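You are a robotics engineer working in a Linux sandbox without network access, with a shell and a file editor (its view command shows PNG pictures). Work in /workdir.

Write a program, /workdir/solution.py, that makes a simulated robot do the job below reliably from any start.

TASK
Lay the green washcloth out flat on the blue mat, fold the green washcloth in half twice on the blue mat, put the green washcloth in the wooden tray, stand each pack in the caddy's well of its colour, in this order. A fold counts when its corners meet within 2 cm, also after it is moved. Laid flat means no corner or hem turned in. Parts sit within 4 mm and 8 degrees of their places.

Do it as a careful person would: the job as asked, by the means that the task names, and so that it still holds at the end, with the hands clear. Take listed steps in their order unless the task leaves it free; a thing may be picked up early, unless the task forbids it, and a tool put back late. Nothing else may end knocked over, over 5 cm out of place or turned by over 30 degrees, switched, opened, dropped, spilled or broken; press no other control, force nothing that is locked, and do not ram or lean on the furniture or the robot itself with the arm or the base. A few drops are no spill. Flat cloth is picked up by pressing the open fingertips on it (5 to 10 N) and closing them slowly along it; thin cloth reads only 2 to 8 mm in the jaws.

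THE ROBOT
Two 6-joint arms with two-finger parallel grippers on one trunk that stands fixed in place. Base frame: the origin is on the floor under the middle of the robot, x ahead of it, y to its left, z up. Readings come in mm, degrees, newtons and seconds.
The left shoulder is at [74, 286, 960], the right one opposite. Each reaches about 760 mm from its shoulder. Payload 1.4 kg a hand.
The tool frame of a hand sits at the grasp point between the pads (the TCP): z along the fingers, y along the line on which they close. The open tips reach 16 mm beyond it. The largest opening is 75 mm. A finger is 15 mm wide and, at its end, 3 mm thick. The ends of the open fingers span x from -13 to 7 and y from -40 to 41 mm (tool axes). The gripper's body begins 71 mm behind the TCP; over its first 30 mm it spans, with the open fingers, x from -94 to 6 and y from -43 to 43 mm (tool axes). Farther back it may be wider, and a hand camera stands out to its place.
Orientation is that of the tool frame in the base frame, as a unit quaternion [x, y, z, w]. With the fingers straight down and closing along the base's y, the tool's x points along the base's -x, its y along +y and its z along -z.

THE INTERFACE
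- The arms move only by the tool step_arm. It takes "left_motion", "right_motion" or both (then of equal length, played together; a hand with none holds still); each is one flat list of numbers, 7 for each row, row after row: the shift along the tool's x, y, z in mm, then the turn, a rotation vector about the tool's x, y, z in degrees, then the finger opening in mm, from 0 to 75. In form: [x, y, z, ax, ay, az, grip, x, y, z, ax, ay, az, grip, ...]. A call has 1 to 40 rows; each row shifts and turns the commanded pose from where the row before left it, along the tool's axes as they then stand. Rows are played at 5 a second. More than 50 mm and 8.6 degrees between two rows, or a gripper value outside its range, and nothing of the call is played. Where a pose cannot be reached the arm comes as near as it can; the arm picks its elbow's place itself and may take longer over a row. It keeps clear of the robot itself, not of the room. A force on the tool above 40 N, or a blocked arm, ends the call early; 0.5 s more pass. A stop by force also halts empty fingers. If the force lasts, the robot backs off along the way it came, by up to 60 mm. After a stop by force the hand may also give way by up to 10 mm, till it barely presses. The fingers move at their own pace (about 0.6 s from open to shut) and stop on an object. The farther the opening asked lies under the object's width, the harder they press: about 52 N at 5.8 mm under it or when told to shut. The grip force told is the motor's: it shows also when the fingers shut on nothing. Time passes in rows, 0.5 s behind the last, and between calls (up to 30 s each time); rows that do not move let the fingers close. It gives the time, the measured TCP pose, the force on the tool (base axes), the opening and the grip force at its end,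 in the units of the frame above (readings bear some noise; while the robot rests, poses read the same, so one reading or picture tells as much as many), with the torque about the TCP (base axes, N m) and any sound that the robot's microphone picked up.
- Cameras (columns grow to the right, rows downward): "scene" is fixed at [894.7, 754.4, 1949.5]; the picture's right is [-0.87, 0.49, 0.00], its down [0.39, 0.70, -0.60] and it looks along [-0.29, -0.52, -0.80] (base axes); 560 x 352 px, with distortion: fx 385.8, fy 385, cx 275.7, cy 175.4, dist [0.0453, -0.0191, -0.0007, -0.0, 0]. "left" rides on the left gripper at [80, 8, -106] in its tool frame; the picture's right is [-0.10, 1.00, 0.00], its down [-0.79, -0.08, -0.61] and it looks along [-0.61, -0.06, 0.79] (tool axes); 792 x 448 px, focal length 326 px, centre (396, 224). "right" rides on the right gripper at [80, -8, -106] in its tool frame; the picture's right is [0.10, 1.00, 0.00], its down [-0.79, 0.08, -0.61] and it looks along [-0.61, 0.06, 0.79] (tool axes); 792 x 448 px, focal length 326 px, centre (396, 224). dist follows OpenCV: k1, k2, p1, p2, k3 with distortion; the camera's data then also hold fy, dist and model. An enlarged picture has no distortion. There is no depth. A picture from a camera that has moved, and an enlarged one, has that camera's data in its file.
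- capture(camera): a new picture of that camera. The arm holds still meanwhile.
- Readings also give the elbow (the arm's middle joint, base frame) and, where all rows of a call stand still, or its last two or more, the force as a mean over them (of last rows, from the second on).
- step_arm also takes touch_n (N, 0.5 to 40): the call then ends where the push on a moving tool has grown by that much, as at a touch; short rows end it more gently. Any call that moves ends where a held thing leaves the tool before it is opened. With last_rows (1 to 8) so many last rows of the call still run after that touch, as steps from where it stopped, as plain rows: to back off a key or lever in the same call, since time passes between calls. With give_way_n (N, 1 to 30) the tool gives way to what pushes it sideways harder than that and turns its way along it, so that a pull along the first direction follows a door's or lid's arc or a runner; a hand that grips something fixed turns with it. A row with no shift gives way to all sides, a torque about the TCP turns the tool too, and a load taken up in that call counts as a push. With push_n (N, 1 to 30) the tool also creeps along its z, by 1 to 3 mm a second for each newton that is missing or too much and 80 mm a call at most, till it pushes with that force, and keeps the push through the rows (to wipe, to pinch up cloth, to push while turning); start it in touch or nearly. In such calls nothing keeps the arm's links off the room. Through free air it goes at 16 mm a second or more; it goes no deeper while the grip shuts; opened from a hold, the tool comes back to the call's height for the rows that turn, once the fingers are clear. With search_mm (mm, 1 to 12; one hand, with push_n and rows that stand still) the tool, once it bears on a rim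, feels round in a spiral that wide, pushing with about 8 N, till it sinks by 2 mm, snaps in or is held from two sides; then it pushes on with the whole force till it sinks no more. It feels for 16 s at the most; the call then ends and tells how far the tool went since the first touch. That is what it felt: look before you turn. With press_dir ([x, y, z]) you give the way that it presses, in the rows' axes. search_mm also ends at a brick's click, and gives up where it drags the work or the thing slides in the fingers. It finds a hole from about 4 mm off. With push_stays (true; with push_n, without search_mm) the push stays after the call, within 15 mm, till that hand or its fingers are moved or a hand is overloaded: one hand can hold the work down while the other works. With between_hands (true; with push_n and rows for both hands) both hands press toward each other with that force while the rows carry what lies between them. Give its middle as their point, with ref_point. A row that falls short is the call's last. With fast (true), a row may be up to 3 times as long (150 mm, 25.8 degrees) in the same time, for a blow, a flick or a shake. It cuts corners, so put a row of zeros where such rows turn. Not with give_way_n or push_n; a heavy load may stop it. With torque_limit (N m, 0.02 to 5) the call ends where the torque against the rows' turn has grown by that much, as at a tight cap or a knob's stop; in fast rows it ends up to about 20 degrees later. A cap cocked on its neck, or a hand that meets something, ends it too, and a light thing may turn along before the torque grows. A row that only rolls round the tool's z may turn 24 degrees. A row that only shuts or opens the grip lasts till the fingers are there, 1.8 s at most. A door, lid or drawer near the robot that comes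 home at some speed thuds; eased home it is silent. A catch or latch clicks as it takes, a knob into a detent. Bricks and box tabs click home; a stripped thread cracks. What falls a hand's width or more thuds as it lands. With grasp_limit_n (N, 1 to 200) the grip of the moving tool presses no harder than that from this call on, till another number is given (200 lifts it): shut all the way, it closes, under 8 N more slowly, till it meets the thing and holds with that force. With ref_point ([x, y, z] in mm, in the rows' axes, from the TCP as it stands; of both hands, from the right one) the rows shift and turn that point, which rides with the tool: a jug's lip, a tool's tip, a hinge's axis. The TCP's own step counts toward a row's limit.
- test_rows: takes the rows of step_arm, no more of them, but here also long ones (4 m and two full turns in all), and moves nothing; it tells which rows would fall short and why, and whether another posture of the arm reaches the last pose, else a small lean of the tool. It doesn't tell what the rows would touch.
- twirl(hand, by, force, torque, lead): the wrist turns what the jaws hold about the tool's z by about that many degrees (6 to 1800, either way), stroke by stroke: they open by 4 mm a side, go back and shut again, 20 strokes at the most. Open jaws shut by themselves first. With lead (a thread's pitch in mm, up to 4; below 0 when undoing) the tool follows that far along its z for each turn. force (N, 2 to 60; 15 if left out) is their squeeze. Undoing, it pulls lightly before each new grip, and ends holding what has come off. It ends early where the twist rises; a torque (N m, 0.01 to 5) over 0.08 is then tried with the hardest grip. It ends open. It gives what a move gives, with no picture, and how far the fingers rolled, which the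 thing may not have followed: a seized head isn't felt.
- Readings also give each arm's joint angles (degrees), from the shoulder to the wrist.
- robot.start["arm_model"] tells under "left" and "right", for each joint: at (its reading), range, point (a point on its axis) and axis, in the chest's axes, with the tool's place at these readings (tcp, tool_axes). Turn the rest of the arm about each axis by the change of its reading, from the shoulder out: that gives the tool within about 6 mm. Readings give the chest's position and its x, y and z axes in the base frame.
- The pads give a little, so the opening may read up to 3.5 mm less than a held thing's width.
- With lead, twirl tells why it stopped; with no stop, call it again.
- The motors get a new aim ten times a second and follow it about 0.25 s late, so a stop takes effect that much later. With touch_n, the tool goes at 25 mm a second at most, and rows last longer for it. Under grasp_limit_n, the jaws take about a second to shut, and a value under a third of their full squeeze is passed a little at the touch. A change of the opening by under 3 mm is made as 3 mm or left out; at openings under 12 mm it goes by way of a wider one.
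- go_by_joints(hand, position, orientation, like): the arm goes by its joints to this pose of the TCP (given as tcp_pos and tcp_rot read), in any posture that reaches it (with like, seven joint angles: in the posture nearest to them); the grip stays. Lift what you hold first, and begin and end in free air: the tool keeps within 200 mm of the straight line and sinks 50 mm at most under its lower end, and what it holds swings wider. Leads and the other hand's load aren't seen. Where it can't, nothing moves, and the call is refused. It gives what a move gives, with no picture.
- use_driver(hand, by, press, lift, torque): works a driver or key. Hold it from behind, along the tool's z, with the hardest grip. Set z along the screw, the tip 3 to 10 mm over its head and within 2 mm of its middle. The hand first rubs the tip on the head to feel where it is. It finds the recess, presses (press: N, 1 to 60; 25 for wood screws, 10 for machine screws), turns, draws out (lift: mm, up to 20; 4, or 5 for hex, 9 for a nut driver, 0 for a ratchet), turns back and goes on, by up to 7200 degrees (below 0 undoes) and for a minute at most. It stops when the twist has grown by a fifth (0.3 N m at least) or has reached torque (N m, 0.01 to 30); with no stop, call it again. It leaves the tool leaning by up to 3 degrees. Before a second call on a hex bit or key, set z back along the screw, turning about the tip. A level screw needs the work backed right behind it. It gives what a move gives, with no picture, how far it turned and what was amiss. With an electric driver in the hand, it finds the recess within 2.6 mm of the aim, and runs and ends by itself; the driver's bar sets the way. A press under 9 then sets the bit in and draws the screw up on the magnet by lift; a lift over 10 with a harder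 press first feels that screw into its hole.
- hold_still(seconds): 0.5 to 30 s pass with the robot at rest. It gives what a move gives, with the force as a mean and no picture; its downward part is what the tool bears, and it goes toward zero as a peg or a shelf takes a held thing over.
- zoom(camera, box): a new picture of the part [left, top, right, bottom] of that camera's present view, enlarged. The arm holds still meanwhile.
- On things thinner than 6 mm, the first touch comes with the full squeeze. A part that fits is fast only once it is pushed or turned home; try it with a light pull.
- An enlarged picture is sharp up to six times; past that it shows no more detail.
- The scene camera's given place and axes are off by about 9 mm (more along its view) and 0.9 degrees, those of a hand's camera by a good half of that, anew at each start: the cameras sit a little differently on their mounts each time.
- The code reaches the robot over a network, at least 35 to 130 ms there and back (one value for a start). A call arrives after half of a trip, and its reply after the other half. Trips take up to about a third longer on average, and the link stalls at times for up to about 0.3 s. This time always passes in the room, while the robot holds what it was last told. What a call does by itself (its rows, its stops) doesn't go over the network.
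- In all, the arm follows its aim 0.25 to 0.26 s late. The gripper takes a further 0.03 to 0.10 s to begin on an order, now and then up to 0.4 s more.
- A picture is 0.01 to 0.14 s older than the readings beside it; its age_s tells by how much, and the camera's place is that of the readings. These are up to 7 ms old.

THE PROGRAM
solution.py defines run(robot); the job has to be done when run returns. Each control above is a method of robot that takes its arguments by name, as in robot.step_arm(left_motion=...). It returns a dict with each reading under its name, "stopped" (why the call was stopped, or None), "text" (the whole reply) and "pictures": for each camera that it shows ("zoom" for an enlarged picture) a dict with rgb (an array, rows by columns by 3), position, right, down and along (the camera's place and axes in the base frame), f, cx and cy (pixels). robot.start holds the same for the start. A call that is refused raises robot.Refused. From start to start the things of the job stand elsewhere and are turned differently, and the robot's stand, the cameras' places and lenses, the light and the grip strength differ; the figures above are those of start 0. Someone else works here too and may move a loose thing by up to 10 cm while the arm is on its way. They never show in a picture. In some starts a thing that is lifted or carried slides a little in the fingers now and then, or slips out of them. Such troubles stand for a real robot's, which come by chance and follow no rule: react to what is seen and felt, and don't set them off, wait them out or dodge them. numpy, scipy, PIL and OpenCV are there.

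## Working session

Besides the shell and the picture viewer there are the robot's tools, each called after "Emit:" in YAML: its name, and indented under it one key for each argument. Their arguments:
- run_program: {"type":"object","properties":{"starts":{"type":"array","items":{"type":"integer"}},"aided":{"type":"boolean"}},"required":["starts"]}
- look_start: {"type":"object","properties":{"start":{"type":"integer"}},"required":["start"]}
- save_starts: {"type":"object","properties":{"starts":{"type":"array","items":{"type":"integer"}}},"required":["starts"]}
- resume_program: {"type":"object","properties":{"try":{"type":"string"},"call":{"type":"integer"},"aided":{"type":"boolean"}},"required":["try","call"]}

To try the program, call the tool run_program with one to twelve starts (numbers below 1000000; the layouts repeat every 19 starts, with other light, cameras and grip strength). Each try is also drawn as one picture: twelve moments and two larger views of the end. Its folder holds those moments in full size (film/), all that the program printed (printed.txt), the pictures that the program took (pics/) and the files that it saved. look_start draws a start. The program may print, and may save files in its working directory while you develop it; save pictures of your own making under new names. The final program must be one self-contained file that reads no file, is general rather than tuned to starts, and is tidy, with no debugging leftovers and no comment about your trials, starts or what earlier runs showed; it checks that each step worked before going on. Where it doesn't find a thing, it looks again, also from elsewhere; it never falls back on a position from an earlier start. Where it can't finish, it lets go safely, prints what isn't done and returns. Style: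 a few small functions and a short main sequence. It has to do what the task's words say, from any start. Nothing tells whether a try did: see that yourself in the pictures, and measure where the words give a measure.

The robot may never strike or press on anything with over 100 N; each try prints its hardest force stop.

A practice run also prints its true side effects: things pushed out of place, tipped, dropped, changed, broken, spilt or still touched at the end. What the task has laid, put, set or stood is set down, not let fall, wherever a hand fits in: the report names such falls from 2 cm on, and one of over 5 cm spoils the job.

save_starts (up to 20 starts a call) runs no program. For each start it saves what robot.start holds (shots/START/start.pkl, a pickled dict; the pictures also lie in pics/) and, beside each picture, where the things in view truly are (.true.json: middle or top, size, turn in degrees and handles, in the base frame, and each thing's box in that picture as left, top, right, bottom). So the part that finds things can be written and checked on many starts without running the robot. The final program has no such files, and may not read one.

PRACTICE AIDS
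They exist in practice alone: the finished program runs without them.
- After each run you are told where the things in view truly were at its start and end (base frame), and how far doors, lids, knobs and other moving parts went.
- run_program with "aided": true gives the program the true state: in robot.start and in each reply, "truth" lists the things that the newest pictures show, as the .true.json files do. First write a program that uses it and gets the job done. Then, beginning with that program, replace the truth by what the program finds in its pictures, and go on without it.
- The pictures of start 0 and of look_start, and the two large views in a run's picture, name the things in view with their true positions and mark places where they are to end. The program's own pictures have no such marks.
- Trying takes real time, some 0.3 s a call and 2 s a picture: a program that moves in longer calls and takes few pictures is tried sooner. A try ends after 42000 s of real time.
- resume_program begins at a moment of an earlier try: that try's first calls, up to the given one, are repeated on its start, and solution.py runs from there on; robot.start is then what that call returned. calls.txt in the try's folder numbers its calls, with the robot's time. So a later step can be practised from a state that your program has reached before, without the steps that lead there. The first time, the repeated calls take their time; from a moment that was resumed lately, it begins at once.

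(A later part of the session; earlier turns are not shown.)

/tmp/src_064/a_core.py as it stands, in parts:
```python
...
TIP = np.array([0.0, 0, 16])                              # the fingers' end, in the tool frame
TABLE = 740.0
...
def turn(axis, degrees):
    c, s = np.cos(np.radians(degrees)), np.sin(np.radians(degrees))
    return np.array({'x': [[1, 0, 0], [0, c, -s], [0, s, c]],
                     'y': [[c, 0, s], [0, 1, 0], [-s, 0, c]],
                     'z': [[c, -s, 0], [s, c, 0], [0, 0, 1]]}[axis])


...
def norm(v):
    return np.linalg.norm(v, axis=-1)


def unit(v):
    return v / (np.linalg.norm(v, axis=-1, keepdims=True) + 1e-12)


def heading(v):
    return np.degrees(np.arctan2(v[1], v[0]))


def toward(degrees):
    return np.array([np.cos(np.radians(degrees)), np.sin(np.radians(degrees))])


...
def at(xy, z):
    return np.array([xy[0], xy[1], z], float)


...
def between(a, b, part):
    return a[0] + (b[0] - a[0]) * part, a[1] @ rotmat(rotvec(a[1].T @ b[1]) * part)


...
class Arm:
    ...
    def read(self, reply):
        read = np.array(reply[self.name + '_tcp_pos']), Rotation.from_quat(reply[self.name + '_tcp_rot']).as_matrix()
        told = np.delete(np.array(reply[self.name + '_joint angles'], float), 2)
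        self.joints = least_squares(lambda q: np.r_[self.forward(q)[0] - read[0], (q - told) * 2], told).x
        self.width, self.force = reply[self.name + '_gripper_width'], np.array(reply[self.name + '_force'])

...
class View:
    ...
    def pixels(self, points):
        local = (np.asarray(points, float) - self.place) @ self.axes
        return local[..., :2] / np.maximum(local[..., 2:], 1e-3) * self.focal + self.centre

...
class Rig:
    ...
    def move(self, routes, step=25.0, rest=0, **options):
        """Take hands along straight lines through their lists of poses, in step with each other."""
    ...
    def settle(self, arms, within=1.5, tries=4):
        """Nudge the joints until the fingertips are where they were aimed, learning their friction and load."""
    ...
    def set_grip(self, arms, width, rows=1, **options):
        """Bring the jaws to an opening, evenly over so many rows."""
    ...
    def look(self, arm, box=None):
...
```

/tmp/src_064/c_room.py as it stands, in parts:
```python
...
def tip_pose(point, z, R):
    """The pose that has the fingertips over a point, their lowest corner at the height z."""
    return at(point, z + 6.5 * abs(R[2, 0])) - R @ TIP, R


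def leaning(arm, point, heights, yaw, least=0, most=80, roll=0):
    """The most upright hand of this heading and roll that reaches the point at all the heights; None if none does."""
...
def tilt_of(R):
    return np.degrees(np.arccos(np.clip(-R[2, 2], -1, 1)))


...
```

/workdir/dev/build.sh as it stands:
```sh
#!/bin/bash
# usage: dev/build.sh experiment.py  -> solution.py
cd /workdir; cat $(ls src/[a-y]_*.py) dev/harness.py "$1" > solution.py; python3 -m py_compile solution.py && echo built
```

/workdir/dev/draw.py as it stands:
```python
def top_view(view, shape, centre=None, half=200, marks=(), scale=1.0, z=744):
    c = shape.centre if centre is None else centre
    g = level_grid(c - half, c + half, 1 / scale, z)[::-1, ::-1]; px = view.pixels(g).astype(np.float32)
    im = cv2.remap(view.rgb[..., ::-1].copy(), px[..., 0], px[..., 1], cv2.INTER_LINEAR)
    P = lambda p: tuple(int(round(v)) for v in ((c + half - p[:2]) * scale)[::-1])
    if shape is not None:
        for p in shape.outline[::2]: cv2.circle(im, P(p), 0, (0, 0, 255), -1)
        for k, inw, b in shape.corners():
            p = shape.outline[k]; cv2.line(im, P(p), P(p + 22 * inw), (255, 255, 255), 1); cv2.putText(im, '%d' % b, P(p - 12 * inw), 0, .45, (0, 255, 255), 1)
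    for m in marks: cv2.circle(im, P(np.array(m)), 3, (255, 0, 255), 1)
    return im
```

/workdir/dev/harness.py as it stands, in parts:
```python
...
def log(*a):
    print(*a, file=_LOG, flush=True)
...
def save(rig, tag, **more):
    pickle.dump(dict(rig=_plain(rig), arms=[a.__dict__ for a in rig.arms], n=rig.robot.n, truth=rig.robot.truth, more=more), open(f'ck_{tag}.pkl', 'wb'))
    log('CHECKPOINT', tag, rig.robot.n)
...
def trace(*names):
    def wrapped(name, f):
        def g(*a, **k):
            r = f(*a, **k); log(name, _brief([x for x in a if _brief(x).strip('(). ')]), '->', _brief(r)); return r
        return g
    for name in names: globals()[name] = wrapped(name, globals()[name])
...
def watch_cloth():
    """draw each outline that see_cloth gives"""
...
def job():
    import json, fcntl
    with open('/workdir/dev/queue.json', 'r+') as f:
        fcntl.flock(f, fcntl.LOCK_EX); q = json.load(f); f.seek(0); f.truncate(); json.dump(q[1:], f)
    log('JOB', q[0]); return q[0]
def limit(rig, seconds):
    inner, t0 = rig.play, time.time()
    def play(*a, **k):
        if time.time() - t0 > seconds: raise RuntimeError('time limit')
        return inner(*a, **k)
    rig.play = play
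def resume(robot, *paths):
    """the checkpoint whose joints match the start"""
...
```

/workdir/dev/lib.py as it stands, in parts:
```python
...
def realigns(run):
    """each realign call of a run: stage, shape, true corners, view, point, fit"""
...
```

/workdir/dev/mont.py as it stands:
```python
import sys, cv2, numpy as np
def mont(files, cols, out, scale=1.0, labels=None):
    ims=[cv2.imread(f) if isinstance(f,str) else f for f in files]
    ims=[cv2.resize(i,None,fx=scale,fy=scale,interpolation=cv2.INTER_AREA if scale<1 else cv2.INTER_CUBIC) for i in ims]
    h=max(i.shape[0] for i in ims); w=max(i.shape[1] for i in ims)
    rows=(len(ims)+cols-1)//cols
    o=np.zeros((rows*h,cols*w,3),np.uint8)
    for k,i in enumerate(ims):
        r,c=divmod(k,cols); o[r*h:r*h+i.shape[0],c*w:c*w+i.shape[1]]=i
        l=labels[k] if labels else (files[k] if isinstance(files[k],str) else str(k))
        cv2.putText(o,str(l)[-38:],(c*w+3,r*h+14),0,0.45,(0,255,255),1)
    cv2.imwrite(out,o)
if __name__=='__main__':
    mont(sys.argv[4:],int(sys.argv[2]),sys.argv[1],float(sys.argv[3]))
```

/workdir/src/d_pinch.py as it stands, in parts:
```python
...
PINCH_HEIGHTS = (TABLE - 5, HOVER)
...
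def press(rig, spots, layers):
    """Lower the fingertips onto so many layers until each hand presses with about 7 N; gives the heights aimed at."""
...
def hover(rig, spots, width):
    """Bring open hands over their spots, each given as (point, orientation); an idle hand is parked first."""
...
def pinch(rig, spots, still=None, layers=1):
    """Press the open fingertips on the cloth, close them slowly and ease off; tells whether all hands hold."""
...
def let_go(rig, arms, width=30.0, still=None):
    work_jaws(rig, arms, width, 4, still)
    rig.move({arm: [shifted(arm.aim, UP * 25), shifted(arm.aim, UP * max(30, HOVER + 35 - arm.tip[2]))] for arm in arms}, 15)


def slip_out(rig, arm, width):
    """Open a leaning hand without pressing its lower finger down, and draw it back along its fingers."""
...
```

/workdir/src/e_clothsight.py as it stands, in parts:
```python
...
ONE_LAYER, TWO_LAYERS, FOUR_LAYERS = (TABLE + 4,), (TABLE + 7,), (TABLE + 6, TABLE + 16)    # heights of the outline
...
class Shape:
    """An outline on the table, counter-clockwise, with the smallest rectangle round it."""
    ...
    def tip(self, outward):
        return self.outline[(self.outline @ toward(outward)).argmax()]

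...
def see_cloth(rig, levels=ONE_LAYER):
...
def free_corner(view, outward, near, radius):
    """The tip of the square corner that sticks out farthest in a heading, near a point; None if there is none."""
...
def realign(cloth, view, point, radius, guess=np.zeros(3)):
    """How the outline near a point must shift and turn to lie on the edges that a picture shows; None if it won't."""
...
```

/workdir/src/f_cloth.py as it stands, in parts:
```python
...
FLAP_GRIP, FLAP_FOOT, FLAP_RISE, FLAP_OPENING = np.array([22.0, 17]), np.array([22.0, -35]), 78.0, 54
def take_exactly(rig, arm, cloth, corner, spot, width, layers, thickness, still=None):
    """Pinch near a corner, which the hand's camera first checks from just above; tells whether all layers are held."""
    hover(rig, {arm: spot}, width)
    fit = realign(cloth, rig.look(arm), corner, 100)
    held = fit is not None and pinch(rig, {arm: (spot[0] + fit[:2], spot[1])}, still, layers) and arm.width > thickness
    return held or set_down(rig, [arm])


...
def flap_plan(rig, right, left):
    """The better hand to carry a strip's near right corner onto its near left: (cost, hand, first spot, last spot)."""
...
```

View /tmp/m.png

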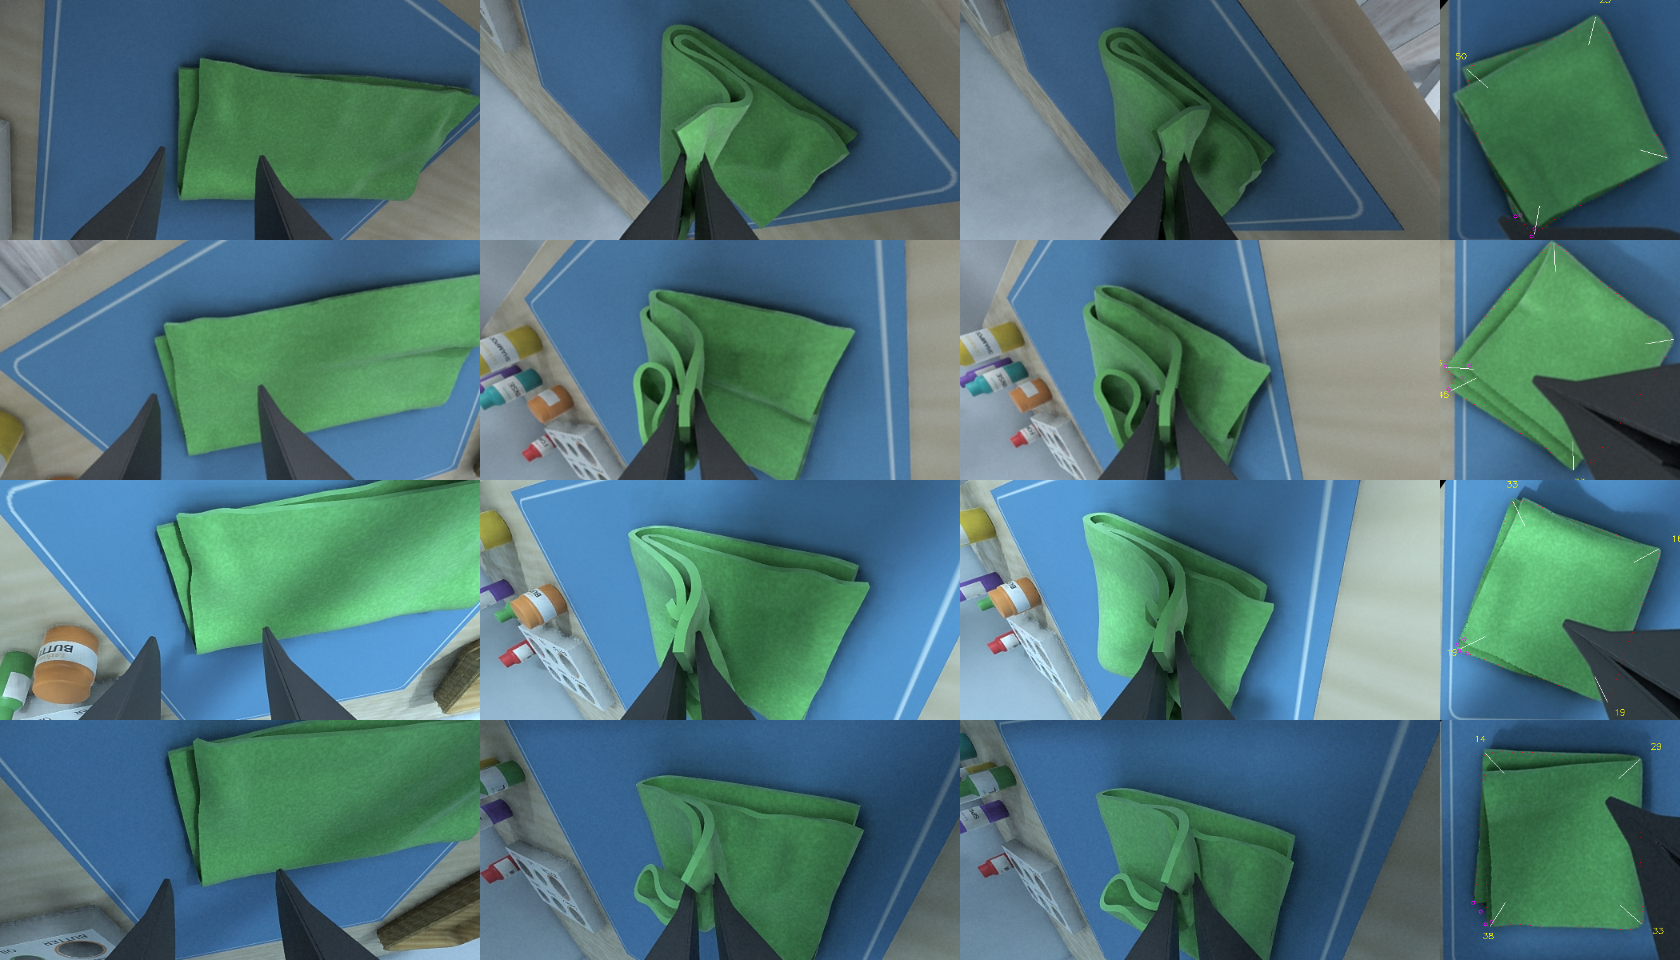

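```bash
cd /workdir && cat > dev/e37.py <<'E'
# two-stage fold 2 from a fold_again checkpoint
trace('pinch','realign'); watch_cloth()
def run(robot):
    rig,more=resume(robot,'06[4-9]*/ck_fold_again*.pkl'); limit(rig,600); J=job()
    strip=Shape.__new__(Shape); strip.__dict__.update(more['args'][0])
    globals().update(FLAP_GRIP=np.array([48.,17]),FLAP_FOOT=np.array([52.,5]))
    globals().update({k:np.array(v,float) if isinstance(v,list) else v for k,v in J.items() if k.isupper()})
    right, left = strip.tip(strip.yaw - 115), strip.tip(strip.yaw + 135); across=unit(left-right); yaw=heading(across)-90; A=turn('z',yaw)[:2,:2]
    cost, arm, spot, end = flap_plan(rig, right, left); order=[]
    def M(tag,pic=False):
        rig.robot.capture(camera='scene'); C=np.array(rig.robot.truth['green washcloth']['own_corners'],float); C[:,:2]=(C[:,:2]+rig.off-left)@A; C[:,2]-=740
        if not order:
            o=np.argsort(-C[:,1]); a,b=o[:2],o[2:]; order.extend([*a[np.argsort(C[a,2])],*b[np.argsort(-C[b,2])]])
        C=C[order]; t=np.r_[(arm.tip[:2]-left)@A,arm.tip[2]-740]; f=lambda p:'(%4.0f,%4.0f,%3.0f)'%tuple(p)
        log('M',tag.ljust(6),'tip',f(t),'w%.1f'%arm.width,*map(f,C),'sp %.0f'%max(norm(a[:2]-b[:2]) for a in C for b in C))
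        if pic: cv2.imwrite('v_%s.png'%tag,rig.look(arm).rgb[...,::-1])
    try:
        log('M',arm.name,J); M('start')
        ok=take_exactly(rig, arm, strip, right, spot, FLAP_OPENING, 1, 0.9, left)
        first,(goal,last)=spot[1],end; start=arm.tip[:2]
        def arc(parts,end):
            poses=[]
            for part in parts:
                R = between((start, first), (start, last), part)[1]
                point = start + (end - start) * (1 - np.cos(np.pi * part)) / 2
                poses.append((at(point, TABLE + J.get('low',18) + FLAP_RISE * np.sin(np.pi * part)) - R @ TIP, R))
            return rig.move({arm: poses}, 15, rest=1)
        arc(np.linspace(0.1, 0.8, 8), goal - 30 * across); M('0.8',1)
        fit=realign(strip,rig.look(arm),left,100); g=goal if fit is None else goal+fit[:2]
        arc([0.9,1],g); M('1.0',1); slip_out(rig,arm,36); M('rough',1)
        pad=see_cloth(rig,TWO_LAYERS); save(rig,'rough',args=[pad.__dict__],left=left,A=A,order=order)
        arm=rig.left; corner=pad.tip(yaw+135); A2=turn('z',yaw)[:2,:2]; off=np.array(J.get('off',[11,-19]))
        point=corner+A2@off; R=leaning(arm,point,PINCH_HEIGHTS,yaw+J.get('head',-80),most=45)
        hover(rig,{arm:(point,R)},48); seen=free_corner(rig.look(arm),yaw+135,corner,45); log('M seen',((corner-left)@A).round(),None if seen is None else ((seen-left)@A).round(),'tilt %.0f'%tilt_of(R)); M('hover',1)
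        corner=corner if seen is None else seen; point=corner+A2@off
        pinch(rig,{arm:(point,R)},corner+100*toward(yaw)); M('held',1); hold=(arm.tip[:2]-corner)@A2
        def go(base,*stops): rig.move({arm:[tip_pose(base+A2@(hold+[0,-back]),TABLE+up,R) for back,up in stops]},15,rest=1)
        base=g-A2@FLAP_FOOT
        go(base,(-20,45),(36,56)); M('back',1)
        def find(base):
            c=free_corner(rig.look(arm),yaw+135,base,40); log('M base',None if c is None else ((c-left)@A).round()); return base if c is None else c
        base=find(base); go(base,(18,42)); M('near',1); base=find(base)
        go(base,(3,26)); rig.settle([arm],1.5,1); M('down',1); let_go(rig,[arm],40,base+100*toward(yaw)); M('end',1); see_cloth(rig,FOUR_LAYERS)
    except Exception as e:
        log(traceback.format_exc()); print('EXC',e)
E
echo '[{}]' > dev/queue.json; dev/build.sh dev/e37.py
```

```text
built
```

Emit:
resume_program:
  try: "runs/064_start14"
  call: 118
  aided: true

```text
start 14: the program ran to its end; ended at 299 s after 65 calls; force stops 0; side effects: none; picture: runs/069_start14/film.png
truly, at the start (base frame, mm): green washcloth middle [460.0, 364.0, 755.0], its own corners [[539.0, 356.0, 746.0], [523.0, 292.0, 745.0], [381.0, 232.0, 743.0], [373.0, 481.0, 743.0]], 51% lying open; blue mat top [528.0, 0.0, 741.0], turned -90.0 degrees; towel basket top [735.0, 336.0, 745.0], turned -90.0 degrees; baby shampoo bottle middle [432.0, -367.0, 795.0], turned 134.0 degrees; hair rinse bottle middle [328.0, -250.0, 790.0], turned 162.0 degrees; curl spray can middle [328.0, -404.0, 792.0], turned 132.0 degrees; hair butter jar middle [384.0, -467.0, 767.0], turned 10.0 degrees; scalp oil bottle middle [412.0, -236.0, 775.0], turned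 -150.0 degrees; hair foam bottle middle [364.0, -343.0, 782.0], turned 71.0 degrees; white hair wash caddy middle [588.0, -310.0, 755.0], turned -90.0 degrees
truly, at the end (base frame, mm): green washcloth middle [423.0, 63.0, 756.0], its own corners [[366.0, 124.0, 750.0], [363.0, 120.0, 745.0], [365.0, 104.0, 774.0], [359.0, 116.0, 759.0]], 26% lying open; blue mat top [528.0, 0.0, 741.0], turned -90.0 degrees; towel basket top [735.0, 336.0, 745.0], turned -90.0 degrees; baby shampoo bottle middle [432.0, -367.0, 795.0], turned 134.0 degrees; hair rinse bottle middle [328.0, -250.0, 790.0], turned 162.0 degrees; curl spray can middle [328.0, -404.0, 792.0], turned 132.0 degrees; hair butter jar middle [384.0, -467.0, 767.0], turned 10.0 degrees; scalp oil bottle middle [412.0, -236.0, 775.0], turned -150.0 degrees; hair foam bottle middle [364.0, -343.0, 782.0], turned 71.0 degrees; white hair wash caddy middle [588.0, -310.0, 755.0], turned -90.0 degrees
```

```bash
cd /workdir; grep -h '^M\|Error' runs/069*/log.txt; python3 dev/mont.py /tmp/m.png 4 0.5 $(for t in 0.8 1.0 rough hover held back near down end; do echo runs/069_start14/v_$t.png; done) runs/069_start14/t_0*.png
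```

```text
M left {}
M start  tip (  63,-125,176) w74.9 (   0,   1,  5) (   0,   1, 10) (  -8,-246,  8) (  -1,-256,  4) sp 257
M 0.8    tip (  54, -42, 62) w4.2 (  -6, -18,  5) (  -4, -15, 10) (  14, -47, 91) (  26, -47, 85) sp 44
M 1.0    tip (  57, -14, 21) w4.2 (  -6, -16,  6) (  -4, -13, 11) (  23,  -9, 57) (  34, -11, 48) sp 40
M rough  tip (  52,   2,113) w36.2 (  -8, -17,  4) (  -6, -14,  9) (   2,  25,  6) (   7,   9, 15) sp 43
M seen [-0. 22.] [ 0. 22.] tilt 0
M hover  tip (  10,   4, 73) w48.0 (  -8, -17,  4) (  -6, -14,  9) (   2,  25,  6) (   7,   9, 15) sp 43
M held   tip (  26,   8, 13) w5.1 (  -6, -18,  6) (  -4, -15, 12) (  23,  25, 14) (  30,  14, 31) sp 52
M back   tip (  27, -70, 57) w5.1 (  -6, -17,  6) (  -4, -14, 11) (  23, -52, 59) (  30, -63, 76) sp 59
M base [ -9. -18.]
M near   tip (  18, -49, 38) w5.1 (  -7, -17,  6) (  -4, -14, 11) (  12, -33, 39) (  20, -44, 56) sp 38
M base [ -9. -19.]
M down   tip (  19, -36, 27) w5.1 (  -4, -13,  6) (  -1, -10, 11) (  16, -20, 28) (  23, -31, 45) sp 32
M end    tip (  -1, -40,110) w39.7 (  -4, -13,  5) (  -1,  -9, 10) (  -8, -17, 19) (  -2, -29, 34) sp 20
```

View /tmp/m.png

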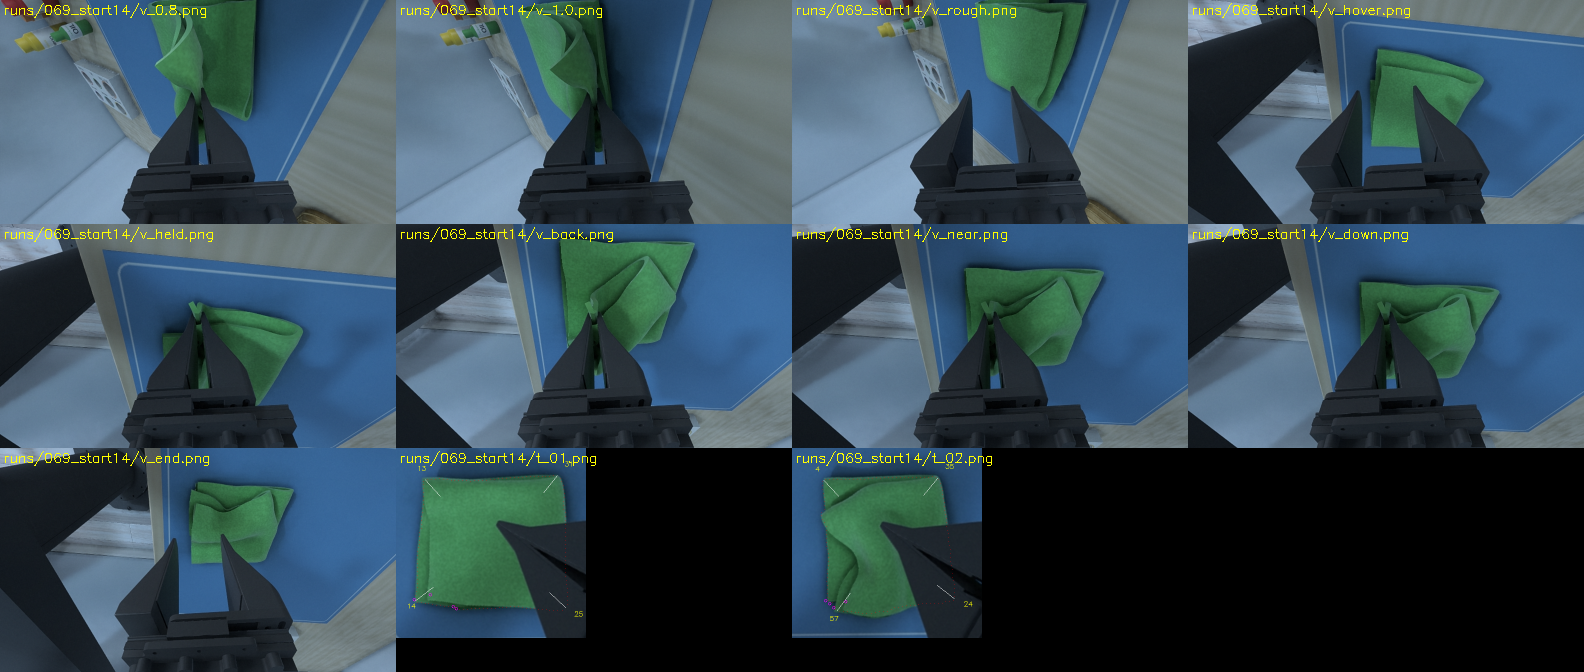

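```bash
cd /workdir && python3 - <<'E'
s=open('dev/e37.py').read()
s=s.replace("go(base,(-20,45),(36,56)); M('back',1)","go(base,*J['path']); M('back',1)")
s=s.replace("base=find(base); go(base,(18,42)); M('near',1); base=find(base)","base=find(base)")
s=s.replace("go(base,(3,26))","go(base,J['last'])")
open('dev/e37.py','w').write(s)
E
echo '[{"path":[[-30,40],[4,44]],"last":[-4,24]},{"path":[[-30,40],[4,44]],"last":[-4,24],"head":-45,"off":[15,-16],"FLAP_FOOT":[48,14]}]' > dev/queue.json; dev/build.sh dev/e37.py
```

```text
built
```

Emit:
resume_program:
  try: "runs/064_start14"
  call: 118
  aided: true

```text
start 14: the program ran to its end; ended at 291 s after 56 calls; force stops 0; side effects: none; picture: runs/070_start14/film.png
truly, at the start (base frame, mm): green washcloth middle [460.0, 364.0, 755.0], its own corners [[539.0, 356.0, 746.0], [523.0, 292.0, 745.0], [381.0, 232.0, 743.0], [373.0, 481.0, 743.0]], 51% lying open; blue mat top [528.0, 0.0, 741.0], turned -90.0 degrees; towel basket top [735.0, 336.0, 745.0], turned -90.0 degrees; baby shampoo bottle middle [432.0, -367.0, 795.0], turned 134.0 degrees; hair rinse bottle middle [328.0, -250.0, 790.0], turned 162.0 degrees; curl spray can middle [328.0, -404.0, 792.0], turned 132.0 degrees; hair butter jar middle [384.0, -467.0, 767.0], turned 10.0 degrees; scalp oil bottle middle [412.0, -236.0, 775.0], turned -150.0 degrees; hair foam bottle middle [364.0, -343.0, 782.0], turned 71.0 degrees; white hair wash caddy middle [588.0, -310.0, 755.0], turned -90.0 degrees
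truly, at the end (base frame, mm): green washcloth middle [421.0, 77.0, 757.0], its own corners [[355.0, 100.0, 747.0], [360.0, 134.0, 744.0], [357.0, 125.0, 761.0], [353.0, 133.0, 754.0]], 25% lying open; blue mat top [528.0, 0.0, 741.0], turned -90.0 degrees; towel basket top [735.0, 336.0, 745.0], turned -90.0 degrees; baby shampoo bottle middle [432.0, -367.0, 795.0], turned 134.0 degrees; hair rinse bottle middle [328.0, -250.0, 790.0], turned 162.0 degrees; curl spray can middle [328.0, -404.0, 792.0], turned 132.0 degrees; hair butter jar middle [384.0, -467.0, 767.0], turned 10.0 degrees; scalp oil bottle middle [412.0, -236.0, 775.0], turned -150.0 degrees; hair foam bottle middle [364.0, -343.0, 782.0], turned 71.0 degrees; white hair wash caddy middle [588.0, -310.0, 755.0], turned -90.0 degrees
```

Emit:
resume_program:
  try: "runs/064_start14"
  call: 118
  aided: true

```text
start 14: the program ran to its end; ended at 293 s after 56 calls; force stops 0; side effects: none; picture: runs/071_start14/film.png
truly, at the start (base frame, mm): green washcloth middle [460.0, 364.0, 755.0], its own corners [[539.0, 356.0, 746.0], [523.0, 292.0, 745.0], [381.0, 232.0, 743.0], [373.0, 481.0, 743.0]], 51% lying open; blue mat top [528.0, 0.0, 741.0], turned -90.0 degrees; towel basket top [735.0, 336.0, 745.0], turned -90.0 degrees; baby shampoo bottle middle [432.0, -367.0, 795.0], turned 134.0 degrees; hair rinse bottle middle [328.0, -250.0, 790.0], turned 162.0 degrees; curl spray can middle [328.0, -404.0, 792.0], turned 132.0 degrees; hair butter jar middle [384.0, -467.0, 767.0], turned 10.0 degrees; scalp oil bottle middle [412.0, -236.0, 775.0], turned -150.0 degrees; hair foam bottle middle [364.0, -343.0, 782.0], turned 71.0 degrees; white hair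 wash caddy middle [588.0, -310.0, 755.0], turned -90.0 degrees
truly, at the end (base frame, mm): green washcloth middle [425.0, 93.0, 755.0], its own corners [[389.0, 152.0, 754.0], [378.0, 155.0, 747.0], [370.0, 154.0, 766.0], [395.0, 168.0, 744.0]], 26% lying open; blue mat top [528.0, 0.0, 741.0], turned -90.0 degrees; towel basket top [735.0, 336.0, 745.0], turned -90.0 degrees; baby shampoo bottle middle [432.0, -367.0, 795.0], turned 134.0 degrees; hair rinse bottle middle [328.0, -250.0, 790.0], turned 162.0 degrees; curl spray can middle [328.0, -404.0, 792.0], turned 132.0 degrees; hair butter jar middle [384.0, -467.0, 767.0], turned 10.0 degrees; scalp oil bottle middle [412.0, -236.0, 775.0], turned -150.0 degrees; hair foam bottle middle [364.0, -343.0, 782.0], turned 71.0 degrees; white hair wash caddy middle [588.0, -310.0, 755.0], turned -90.0 degrees
```

```bash
cd /workdir; grep -h '^M\|Error' runs/07[01]*/log.txt | grep -v 'start\|0.8 \|hover'; python3 dev/mont.py /tmp/m.png 5 0.45 $(for r in 070 071; do for t in held back down end; do echo runs/${r}_start14/v_$t.png; done; echo runs/${r}_start14/t_02.png; done)
```

```text
M left {'path': [[-30, 40], [4, 44]], 'last': [-4, 24]}
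M 1.0    tip (  50,  -9, 22) w6.4 (  -0,   6,  5) (   2,  10, 10) (   9,  12, 42) (  20,   6, 36) sp 20
M rough  tip (  48,   8,112) w35.5 (  -7,  -0,  4) (  -5,   4,  9) (   0,  34,  6) (   5,  20, 21) sp 35
M seen [-0. 32.] [-3. 31.] tilt 0
M held   tip (  29,  20, 14) w8.6 (   0,   3,  5) (  31,  16, 15) (  30,  42, 28) (  33,  31, 33) sp 49
M back   tip (  27, -29, 44) w8.6 (  -6,  -2,  5) (  28, -33, 47) (  28,  -6, 60) (  31, -17, 65) sp 46
M base [-9. -6.]
M down   tip (  21, -11, 23) w8.3 (  -8,   1,  5) (  22, -16, 25) (  22,  11, 37) (  24,   0, 43) sp 34
M end    tip (   4, -15,112) w40.3 (  -7,   1,  4) ( -13, -33,  7) ( -14,   0, 14) ( -10,  -8, 21) sp 34
M left {'path': [[-30, 40], [4, 44]], 'last': [-4, 24], 'head': -45, 'off': [15, -16], 'FLAP_FOOT': [48, 14]}
M 1.0    tip (  47,   3, 21) w6.4 (  -1,  14,  4) (   1,  18,  9) (   7,  24, 42) (  17,  18, 35) sp 19
M rough  tip (  45,  19,113) w35.5 (  -3,  12,  4) (  -0,  16,  8) (   5,  49,  6) (   6,  36, 18) sp 38
M seen [ 3. 46.] [ 2. 45.] tilt 0
M held   tip (  23,  36, 15) w4.2 (  21,  36,  2) (  24,  40,  4) (  33,  63,  5) (  17,  49, 22) sp 29
M back   tip (  14, -25, 43) w4.2 (  11,  21,  7) (  16, -21, 30) (  25,   1, 34) (   8, -13, 52) sp 42
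M base [ 7. 19.]
M down   tip (  25,  15, 23) w4.2 (  14,  25,  6) (  29,  20, 10) (  40,  38,  7) (  18,  27, 31) sp 29
M end    tip (  15,   4,112) w40.3 (  12,  21,  7) (  23,  18, 14) (  29,  34,  4) (   4,  21, 26) sp 29
```

View /tmp/m.png

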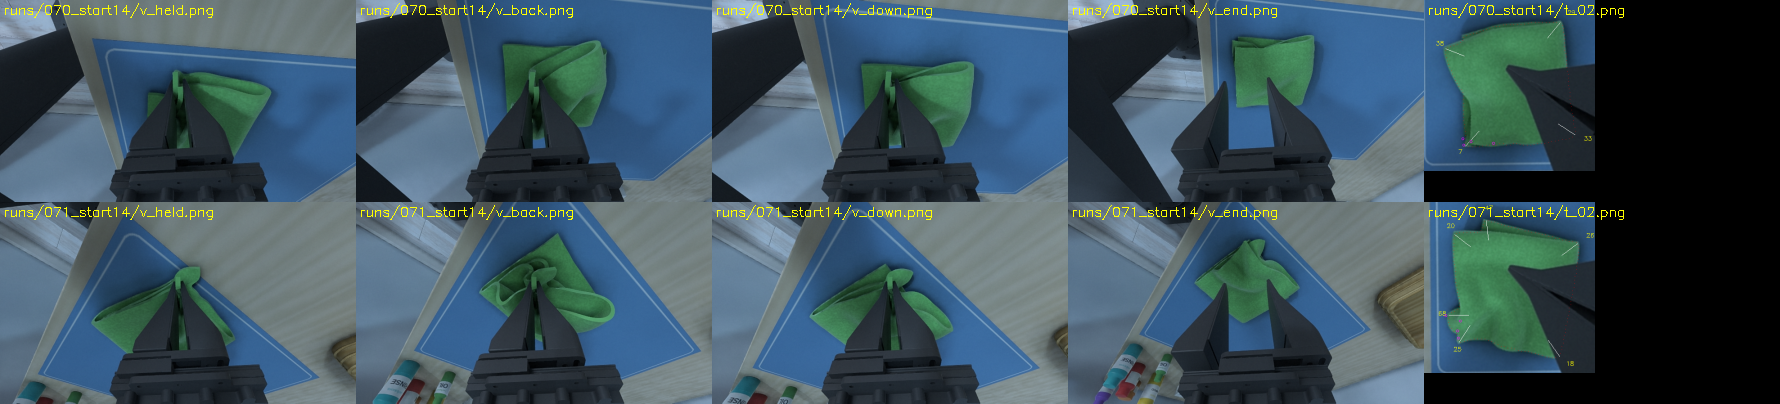

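```bash
cd /workdir; cat dev/pinchstat.py; python3 dev/pinchstat.py '068*'; grep -h "^MAT" runs/068*/log.txt | cut -c1-40
```

```text
exec(open('/workdir/dev/lib.py').read())
import re
for run in sorted(r for p in sys.argv[1:] for r in glob.glob('runs/'+p)):
    L=open(run+'/log.txt').read().split('\n'); n=0; on=False
    for k,l in enumerate(L):
        if l.startswith('SEE'): n=int(l.split()[1])
        if l.startswith('CHECKPOINT'): on='fold_again' in l
        if on and l.startswith('pinch'):
            m=re.search(r'\{(\w)\w+:\((\[.*?\]) R\((-?\d+),(\d+)\)',l); p=np.array(eval(m[2])); s,C=shape_of(run,n); A=turn('z',float(m[3]))[:2,:2]
            S=[x for x in L[k-5:k] if 'step_arm' in x][-3:]; F=[eval(re.search(r' F(\[.*?\])',x)[1])[2] for x in S]; P=np.array([eval(re.search(r':(\[.*?\]) F',x)[1]) for x in S]); w=float(re.search(r' w([\d.]+)',S[-1])[1])
            R=C[np.argsort((C@A)[:,1])[:2]]; R=(R-p)@A
            print(run[5:].ljust(12),m[1],'t%2s'%m[4],'corners',' '.join('(%3.0f,%3.0f)'%tuple(r) for r in R),'Fz',F[:2],'dz %.1f'%(P[1,2]-P[0,2]),'dxy',((P[1]-P[0])[:2]@A).round(),'w',w)
068_start0   r t 7 corners (-24,-21) (-34, -5) Fz [6.8, 4.0] dz 3.2 dxy [ 1. 19.] w 7.8
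068_start12  l t22 corners (-28,-15) (-37,  2) Fz [6.8, 3.2] dz 1.2 dxy [ 6. 12.] w 8.8
068_start14  l t19 corners (-26,-14) (-30, -0) Fz [6.7, 1.5] dz 4.5 dxy [ 8. 14.] w 6.1
068_start3   l t11 corners (-26,-18) (-34, -4) Fz [6.3, 3.2] dz 1.9 dxy [ 7. 14.] w 6.6
068_start4   l t14 corners (-26,-17) (-32,  0) Fz [6.6, 2.3] dz 2.0 dxy [ 3. 17.] w 7.7
068_start6   l t 9 corners (-15,-22) (-27,-13) Fz [6.4, 2.9] dz 3.7 dxy [ 6. 23.] w 6.5
068_start7   l t19 corners (-18,-20) (-26, -5) Fz [8.0, 2.2] dz 2.7 dxy [ 6. 17.] w 8.4
068_start9   r t 7 corners (-29,-18) (-30, -5) Fz [6.6, 5.9] dz 5.2 dxy [ 5. 19.] w 6.3
MAT [582.8 -99.1   0.2] TRAY S([787.7, 2
MAT [478.6 -49.2   0.6] TRAY S([689.8, 2
MAT [523.7   4.2   0.7] TRAY S([730.7, 3
MAT [543.1  46.6   0. ] TRAY S([759.5, 3
MAT [421.3   4.9   0.4] TRAY S([639.7, 3
MAT [524.4  -1.4   0. ] TRAY S([666.3, 3
MAT [532.4  -5.7  -0.8] TRAY S([685.5, 3
MAT [ 566.8 -147.1    0.5] TRAY S([740.9
```

```bash
cd /workdir && cat > dev/e38.py <<'E'
# which layers does a small pinch on top catch?
def run(robot):
    rig,more=resume(robot,'06[4-9]*/ck_fold_again*.pkl','06[4-9]*/ck_into_tray*.pkl'); limit(rig,700); J=job(); arm=rig.left
    try:
        for width,inset,layers_ in J:
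            s=see_cloth(rig,TWO_LAYERS); corner=s.tip(s.yaw+135); p=corner+inset*toward(s.yaw-45); R=leaning(arm,p,PINCH_HEIGHTS,s.yaw-45)
            hover(rig,{arm:(p,R)},width); ok=pinch(rig,{arm:(p,R)},None,layers_); w=arm.width
            rig.move({arm:[tip_pose(p,TABLE+70,R)]},15,rest=1); rig.robot.capture(camera='scene'); C=np.array(rig.robot.truth['green washcloth']['own_corners'])
            log('M',width,inset,'w',w,arm.width,'z',(C[:,2]-740).round(),'d',norm(C[:,:2]+rig.off-p).round())
            rig.move({arm:[tip_pose(p,TABLE+18,R)]},15,rest=1); let_go(rig,[arm],width)
    except Exception as e:
        log(traceback.format_exc()); print('EXC',e)
E
echo '[[[18,34,2],[24,34,2],[30,36,2],[36,40,2],[44,46,2],[24,22,2],[30,26,2]]]' > dev/queue.json; dev/build.sh dev/e38.py
```

```text
built
```

Emit:
resume_program:
  try: "runs/064_start14"
  call: 118
  aided: true

```text
start 14: the program ran to its end; ended at 464 s after 120 calls; force stops 0; side effects: none; picture: runs/072_start14/film.png
truly, at the start (base frame, mm): green washcloth middle [460.0, 364.0, 755.0], its own corners [[539.0, 356.0, 746.0], [523.0, 292.0, 745.0], [381.0, 232.0, 743.0], [373.0, 481.0, 743.0]], 51% lying open; blue mat top [528.0, 0.0, 741.0], turned -90.0 degrees; towel basket top [735.0, 336.0, 745.0], turned -90.0 degrees; baby shampoo bottle middle [432.0, -367.0, 795.0], turned 134.0 degrees; hair rinse bottle middle [328.0, -250.0, 790.0], turned 162.0 degrees; curl spray can middle [328.0, -404.0, 792.0], turned 132.0 degrees; hair butter jar middle [384.0, -467.0, 767.0], turned 10.0 degrees; scalp oil bottle middle [412.0, -236.0, 775.0], turned -150.0 degrees; hair foam bottle middle [364.0, -343.0, 782.0], turned 71.0 degrees; white hair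 wash caddy middle [588.0, -310.0, 755.0], turned -90.0 degrees
truly, at the end (base frame, mm): green washcloth middle [406.0, 65.0, 750.0], its own corners [[331.0, 128.0, 750.0], [332.0, 170.0, 749.0], [342.0, -63.0, 744.0], [321.0, 10.0, 744.0]], 48% lying open; blue mat top [528.0, 0.0, 741.0], turned -90.0 degrees; towel basket top [735.0, 336.0, 745.0], turned -90.0 degrees; baby shampoo bottle middle [432.0, -367.0, 795.0], turned 134.0 degrees; hair rinse bottle middle [328.0, -250.0, 790.0], turned 162.0 degrees; curl spray can middle [328.0, -404.0, 792.0], turned 132.0 degrees; hair butter jar middle [384.0, -467.0, 767.0], turned 10.0 degrees; scalp oil bottle middle [412.0, -236.0, 775.0], turned -150.0 degrees; hair foam bottle middle [364.0, -343.0, 782.0], turned 71.0 degrees; white hair wash caddy middle [588.0, -310.0, 755.0], turned -90.0 degrees; wooden tray middle [735.0, 336.0, 760.0], turned -90.0 degrees
```

```bash
cd /workdir; grep -h '^M\|Error' runs/072*/log.txt; for r in runs/06[48]_*; do echo -n "$r "; grep -B12 "^CHECKPOINT fold_again1" $r/log.txt | grep ^SEE | tail -1 | cut -c1-100 | sed 's/.*\] \[/[/; s/\[\[.*//' ; grep -h ^SEE $r/log.txt | sed -n 's/.*S(\[[^]]*\] \(\[[^]]*\]\) yaw [^ ]* a \([^ ]*\) .*lack \([^ ]*\) fill \([^ ]*\).*/\1 \2 \3 \4/p' | awk '$3>0.4 && $3<0.56 && $5>0.85' | tr '\n' '|'; echo; done 2>&1 | grep -v '^$' | cut -c1-150
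```

```text
M 18 34 w 2.9 2.9 z [64.  7.  4.  7.] d [ 32.  35. 230. 214.]
M 24 34 w 4.8 4.8 z [77.  7.  4.  4.] d [ 36.  42. 224. 194.]
M 30 36 w 5.4 5.1 z [87.  7.  4.  4.] d [ 36.  41. 222. 172.]
M 36 40 w 5.4 5.4 z [103.  61.   4.   4.] d [ 31.  38. 195. 148.]
M 44 46 w 6.1 6.4 z [104.  77.   4.   5.] d [ 35.  43. 179. 109.]
M 24 22 w 2.9 2.9 z [103.   9.   4.   4.] d [  4.  27. 205. 134.]
M 30 26 w 2.2 2.2 z [55.  8.  4.  4.] d [ 10.  31. 209. 139.]
runs/064_start0 [135.9, 268.3] yaw -0.5 a 0.52 u 0) views 2 lack 16.9 fill 0.928 
[135.9, 268.3] 0.52 16.9 0.928|[134.5, 271.8] 0.51 19.2 0.903|
runs/064_start12 [131.8, 265.4] yaw -4.3 a 0.51 u 0) views 3 lack 9.6 fill 0.941 
[131.8, 265.4] 0.51 9.6 0.941|[131.2, 266.4] 0.51 9.2 0.945|[130.0, 266.7] 0.51 10.4 0.946|
runs/064_start14 [130.2, 262.5] yaw 0.1 a 0.51 u 0) views 4 lack 9.0 fill 0.954 
[130.2, 262.5] 0.51 9.0 0.954|
runs/064_start3 [130.3, 264.1] yaw -4.8 a 0.50 u 0) views 1 lack 10.6 fill 0.940 
[130.3, 264.1] 0.50 10.6 0.940|
runs/064_start4 [133.1, 259.7] yaw 6.5 a 0.50 u 0) views 2 lack 10.6 fill 0.931 
[133.1, 259.7] 0.50 10.6 0.931|[131.5, 261.0] 0.50 8.5 0.948|
runs/064_start6 [131.6, 265.0] yaw -4.0 a 0.51 u 0) views 1 lack 9.9 fill 0.947 
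[131.6, 265.0] 0.51 9.9 0.947|[132.7, 257.0] 0.51 5.5 0.958|
runs/064_start7 [130.0, 268.6] yaw 0.0 a 0.50 u 0) views 1 lack 14.1 fill 0.933 
[130.0, 268.6] 0.50 14.1 0.933|[132.0, 264.3] 0.51 9.8 0.951|[131.5, 263.1] 0.51 12.3 0.954|
runs/064_start9 [134.8, 274.4] yaw 1.2 a 0.53 u 0) views 2 lack 21.9 fill 0.922 
[134.8, 274.4] 0.53 21.9 0.922|[132.2, 274.1] 0.51 22.4 0.916|
runs/068_start0 [134.0, 266.9] yaw -6.6 a 0.52 u 0) views 2 lack 13.4 fill 0.934 
[134.0, 266.9] 0.52 13.4 0.934|[131.7, 270.0] 0.50 19.1 0.915|
runs/068_start12 [132.3, 265.8] yaw -3.0 a 0.51 u 0) views 2 lack 12.2 fill 0.941 
[132.3, 265.8] 0.51 12.2 0.941|
runs/068_start14 [130.2, 262.7] yaw 1.3 a 0.51 u 0) views 2 lack 7.1 fill 0.962 
[130.2, 262.7] 0.51 7.1 0.962|
runs/068_start3 [131.5, 264.9] yaw -5.2 a 0.51 u 0) views 1 lack 12.6 fill 0.939 
[131.5, 264.9] 0.51 12.6 0.939|
runs/068_start4 [131.1, 268.4] yaw -1.4 a 0.51 u 0) views 1 lack 10.9 fill 0.942 
[131.1, 268.4] 0.51 10.9 0.942|
runs/068_start6 [131.4, 268.3] yaw -6.0 a 0.50 u 0) views 1 lack 14.7 fill 0.916 
[131.4, 268.3] 0.50 14.7 0.916|[132.4, 263.7] 0.51 9.1 0.936|
runs/068_start7 [132.5, 264.4] yaw -5.8 a 0.52 u 0) views 3 lack 9.6 fill 0.949 
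[132.5, 264.4] 0.52 9.6 0.949|
runs/068_start9 [132.1, 273.0] yaw -0.3 a 0.52 u 0) views 1 lack 18.5 fill 0.921 
[132.1, 273.0] 0.52 18.5 0.921|[136.5, 272.8] 0.52 23.0 0.900|
```

```bash
cd /workdir; cat > /tmp/a.py <<'E'
exec(open('/workdir/dev/lib.py').read())
ims=[]
for run in sorted(glob.glob('runs/068*')):
    st,k,s,C,v,p,fit=[r for r in realigns(run) if r[0].startswith('into_tray')][-1]
    c=v.pixels(at(p,750)).astype(int); im=v.rgb[...,::-1].copy(); x0,y0=np.clip(c[0]-100,0,592),np.clip(c[1]-30,0,298)
    ims.append(cv2.resize(im[y0:y0+150,x0:x0+200],None,fx=2,fy=2,interpolation=cv2.INTER_CUBIC)); cv2.putText(ims[-1],run[9:],(5,15),0,.5,(0,255,255),1)
cv2.imwrite('/tmp/m.png',np.vstack([np.hstack(ims[i:i+4]) for i in range(0,8,4)]))
E
python3 /tmp/a.py
```

```text
(no output)
```

View /tmp/m.png

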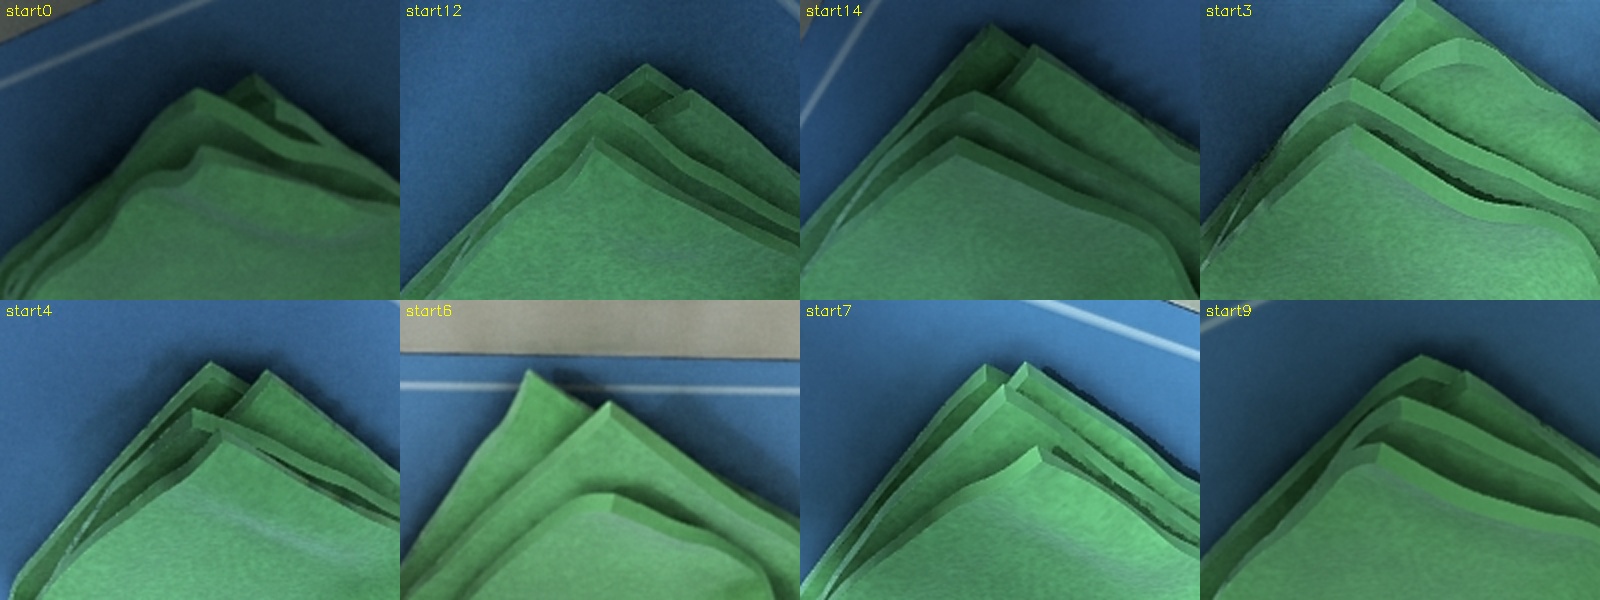

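```bash
cd /workdir && grep -h "CHECKPOINT into" runs/068_start{3,12}/log.txt; cat > dev/e39.py <<'E'
# oracle: shift the flap by a top pinch
def run(robot):
    rig,more=resume(robot,'06[4-9]*/ck_into_tray*.pkl'); limit(rig,900); J=job(); arm=rig.left; yaw=more['args'][0]['yaw']; A=turn('z',yaw)[:2,:2]; order=[]
    def M(*tag):
        rig.robot.capture(camera='scene'); C=np.array(rig.robot.truth['green washcloth']['own_corners'],float); C[:,:2]+=rig.off
        if not order: order.extend(np.argsort(C[:,2])); M.o=C[order[0],:2]
        C=C[order]; f=lambda p:'(%3.0f,%3.0f,%2.0f)'%(*((p[:2]-C[0,:2])@A),p[2]-740)
        log('M',' '.join(map(str,tag)).ljust(26),'(%3.0f,%3.0f,%2.0f)'%(*((C[0,:2]-M.o)@A),C[0,2]-740),*map(f,C[1:]),'sp %.0f'%max(norm(a[:2]-b[:2]) for a in C for b in C)); return C[:,:2]
    try:
        C=M('start')
        for k,(width,inset,shift,up) in enumerate(J):
            p=C[3]+inset*toward(yaw-45); R=leaning(arm,p,PINCH_HEIGHTS,yaw-45); d=C[:2].mean(0)-C[2:].mean(0) if shift==0 else A@shift
            hover(rig,{arm:(p,R)},width); rig.move({arm:[tip_pose(p,TABLE+36,R)]},20,rest=2); rig.settle([arm],2,1); press(rig,{arm:(p,R)},4); rig.set_grip([arm],0,12)
            p=arm.tip[:2]; rig.move({arm:[tip_pose(p,TABLE+up,R)]},8,rest=1); M('  held',arm.width); p=arm.tip[:2]
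            rig.move({arm:[tip_pose(p+d,TABLE+up,R),tip_pose(p+d,TABLE+22,R)]},6,rest=1); rig.settle([arm],1,1); let_go(rig,[arm],width)
            C=M(width,inset,(d@A).round(),up); cv2.imwrite('v_%d.png'%k,rig.look(arm).rgb[...,::-1])
    except Exception as e:
        log(traceback.format_exc()); print('EXC',e)
E
echo '[[[38,34,0,32],[38,34,0,32],[32,30,[-8,0],32],[32,30,[0,-8],32],[38,34,0,40],[44,36,0,40]]]' > dev/queue.json; dev/build.sh dev/e39.py; grep -h "CHECKPOINT into" runs/068_start3/log.txt
```

```text
CHECKPOINT into_tray1 181
CHECKPOINT into_tray1 166
built
CHECKPOINT into_tray1 181
```

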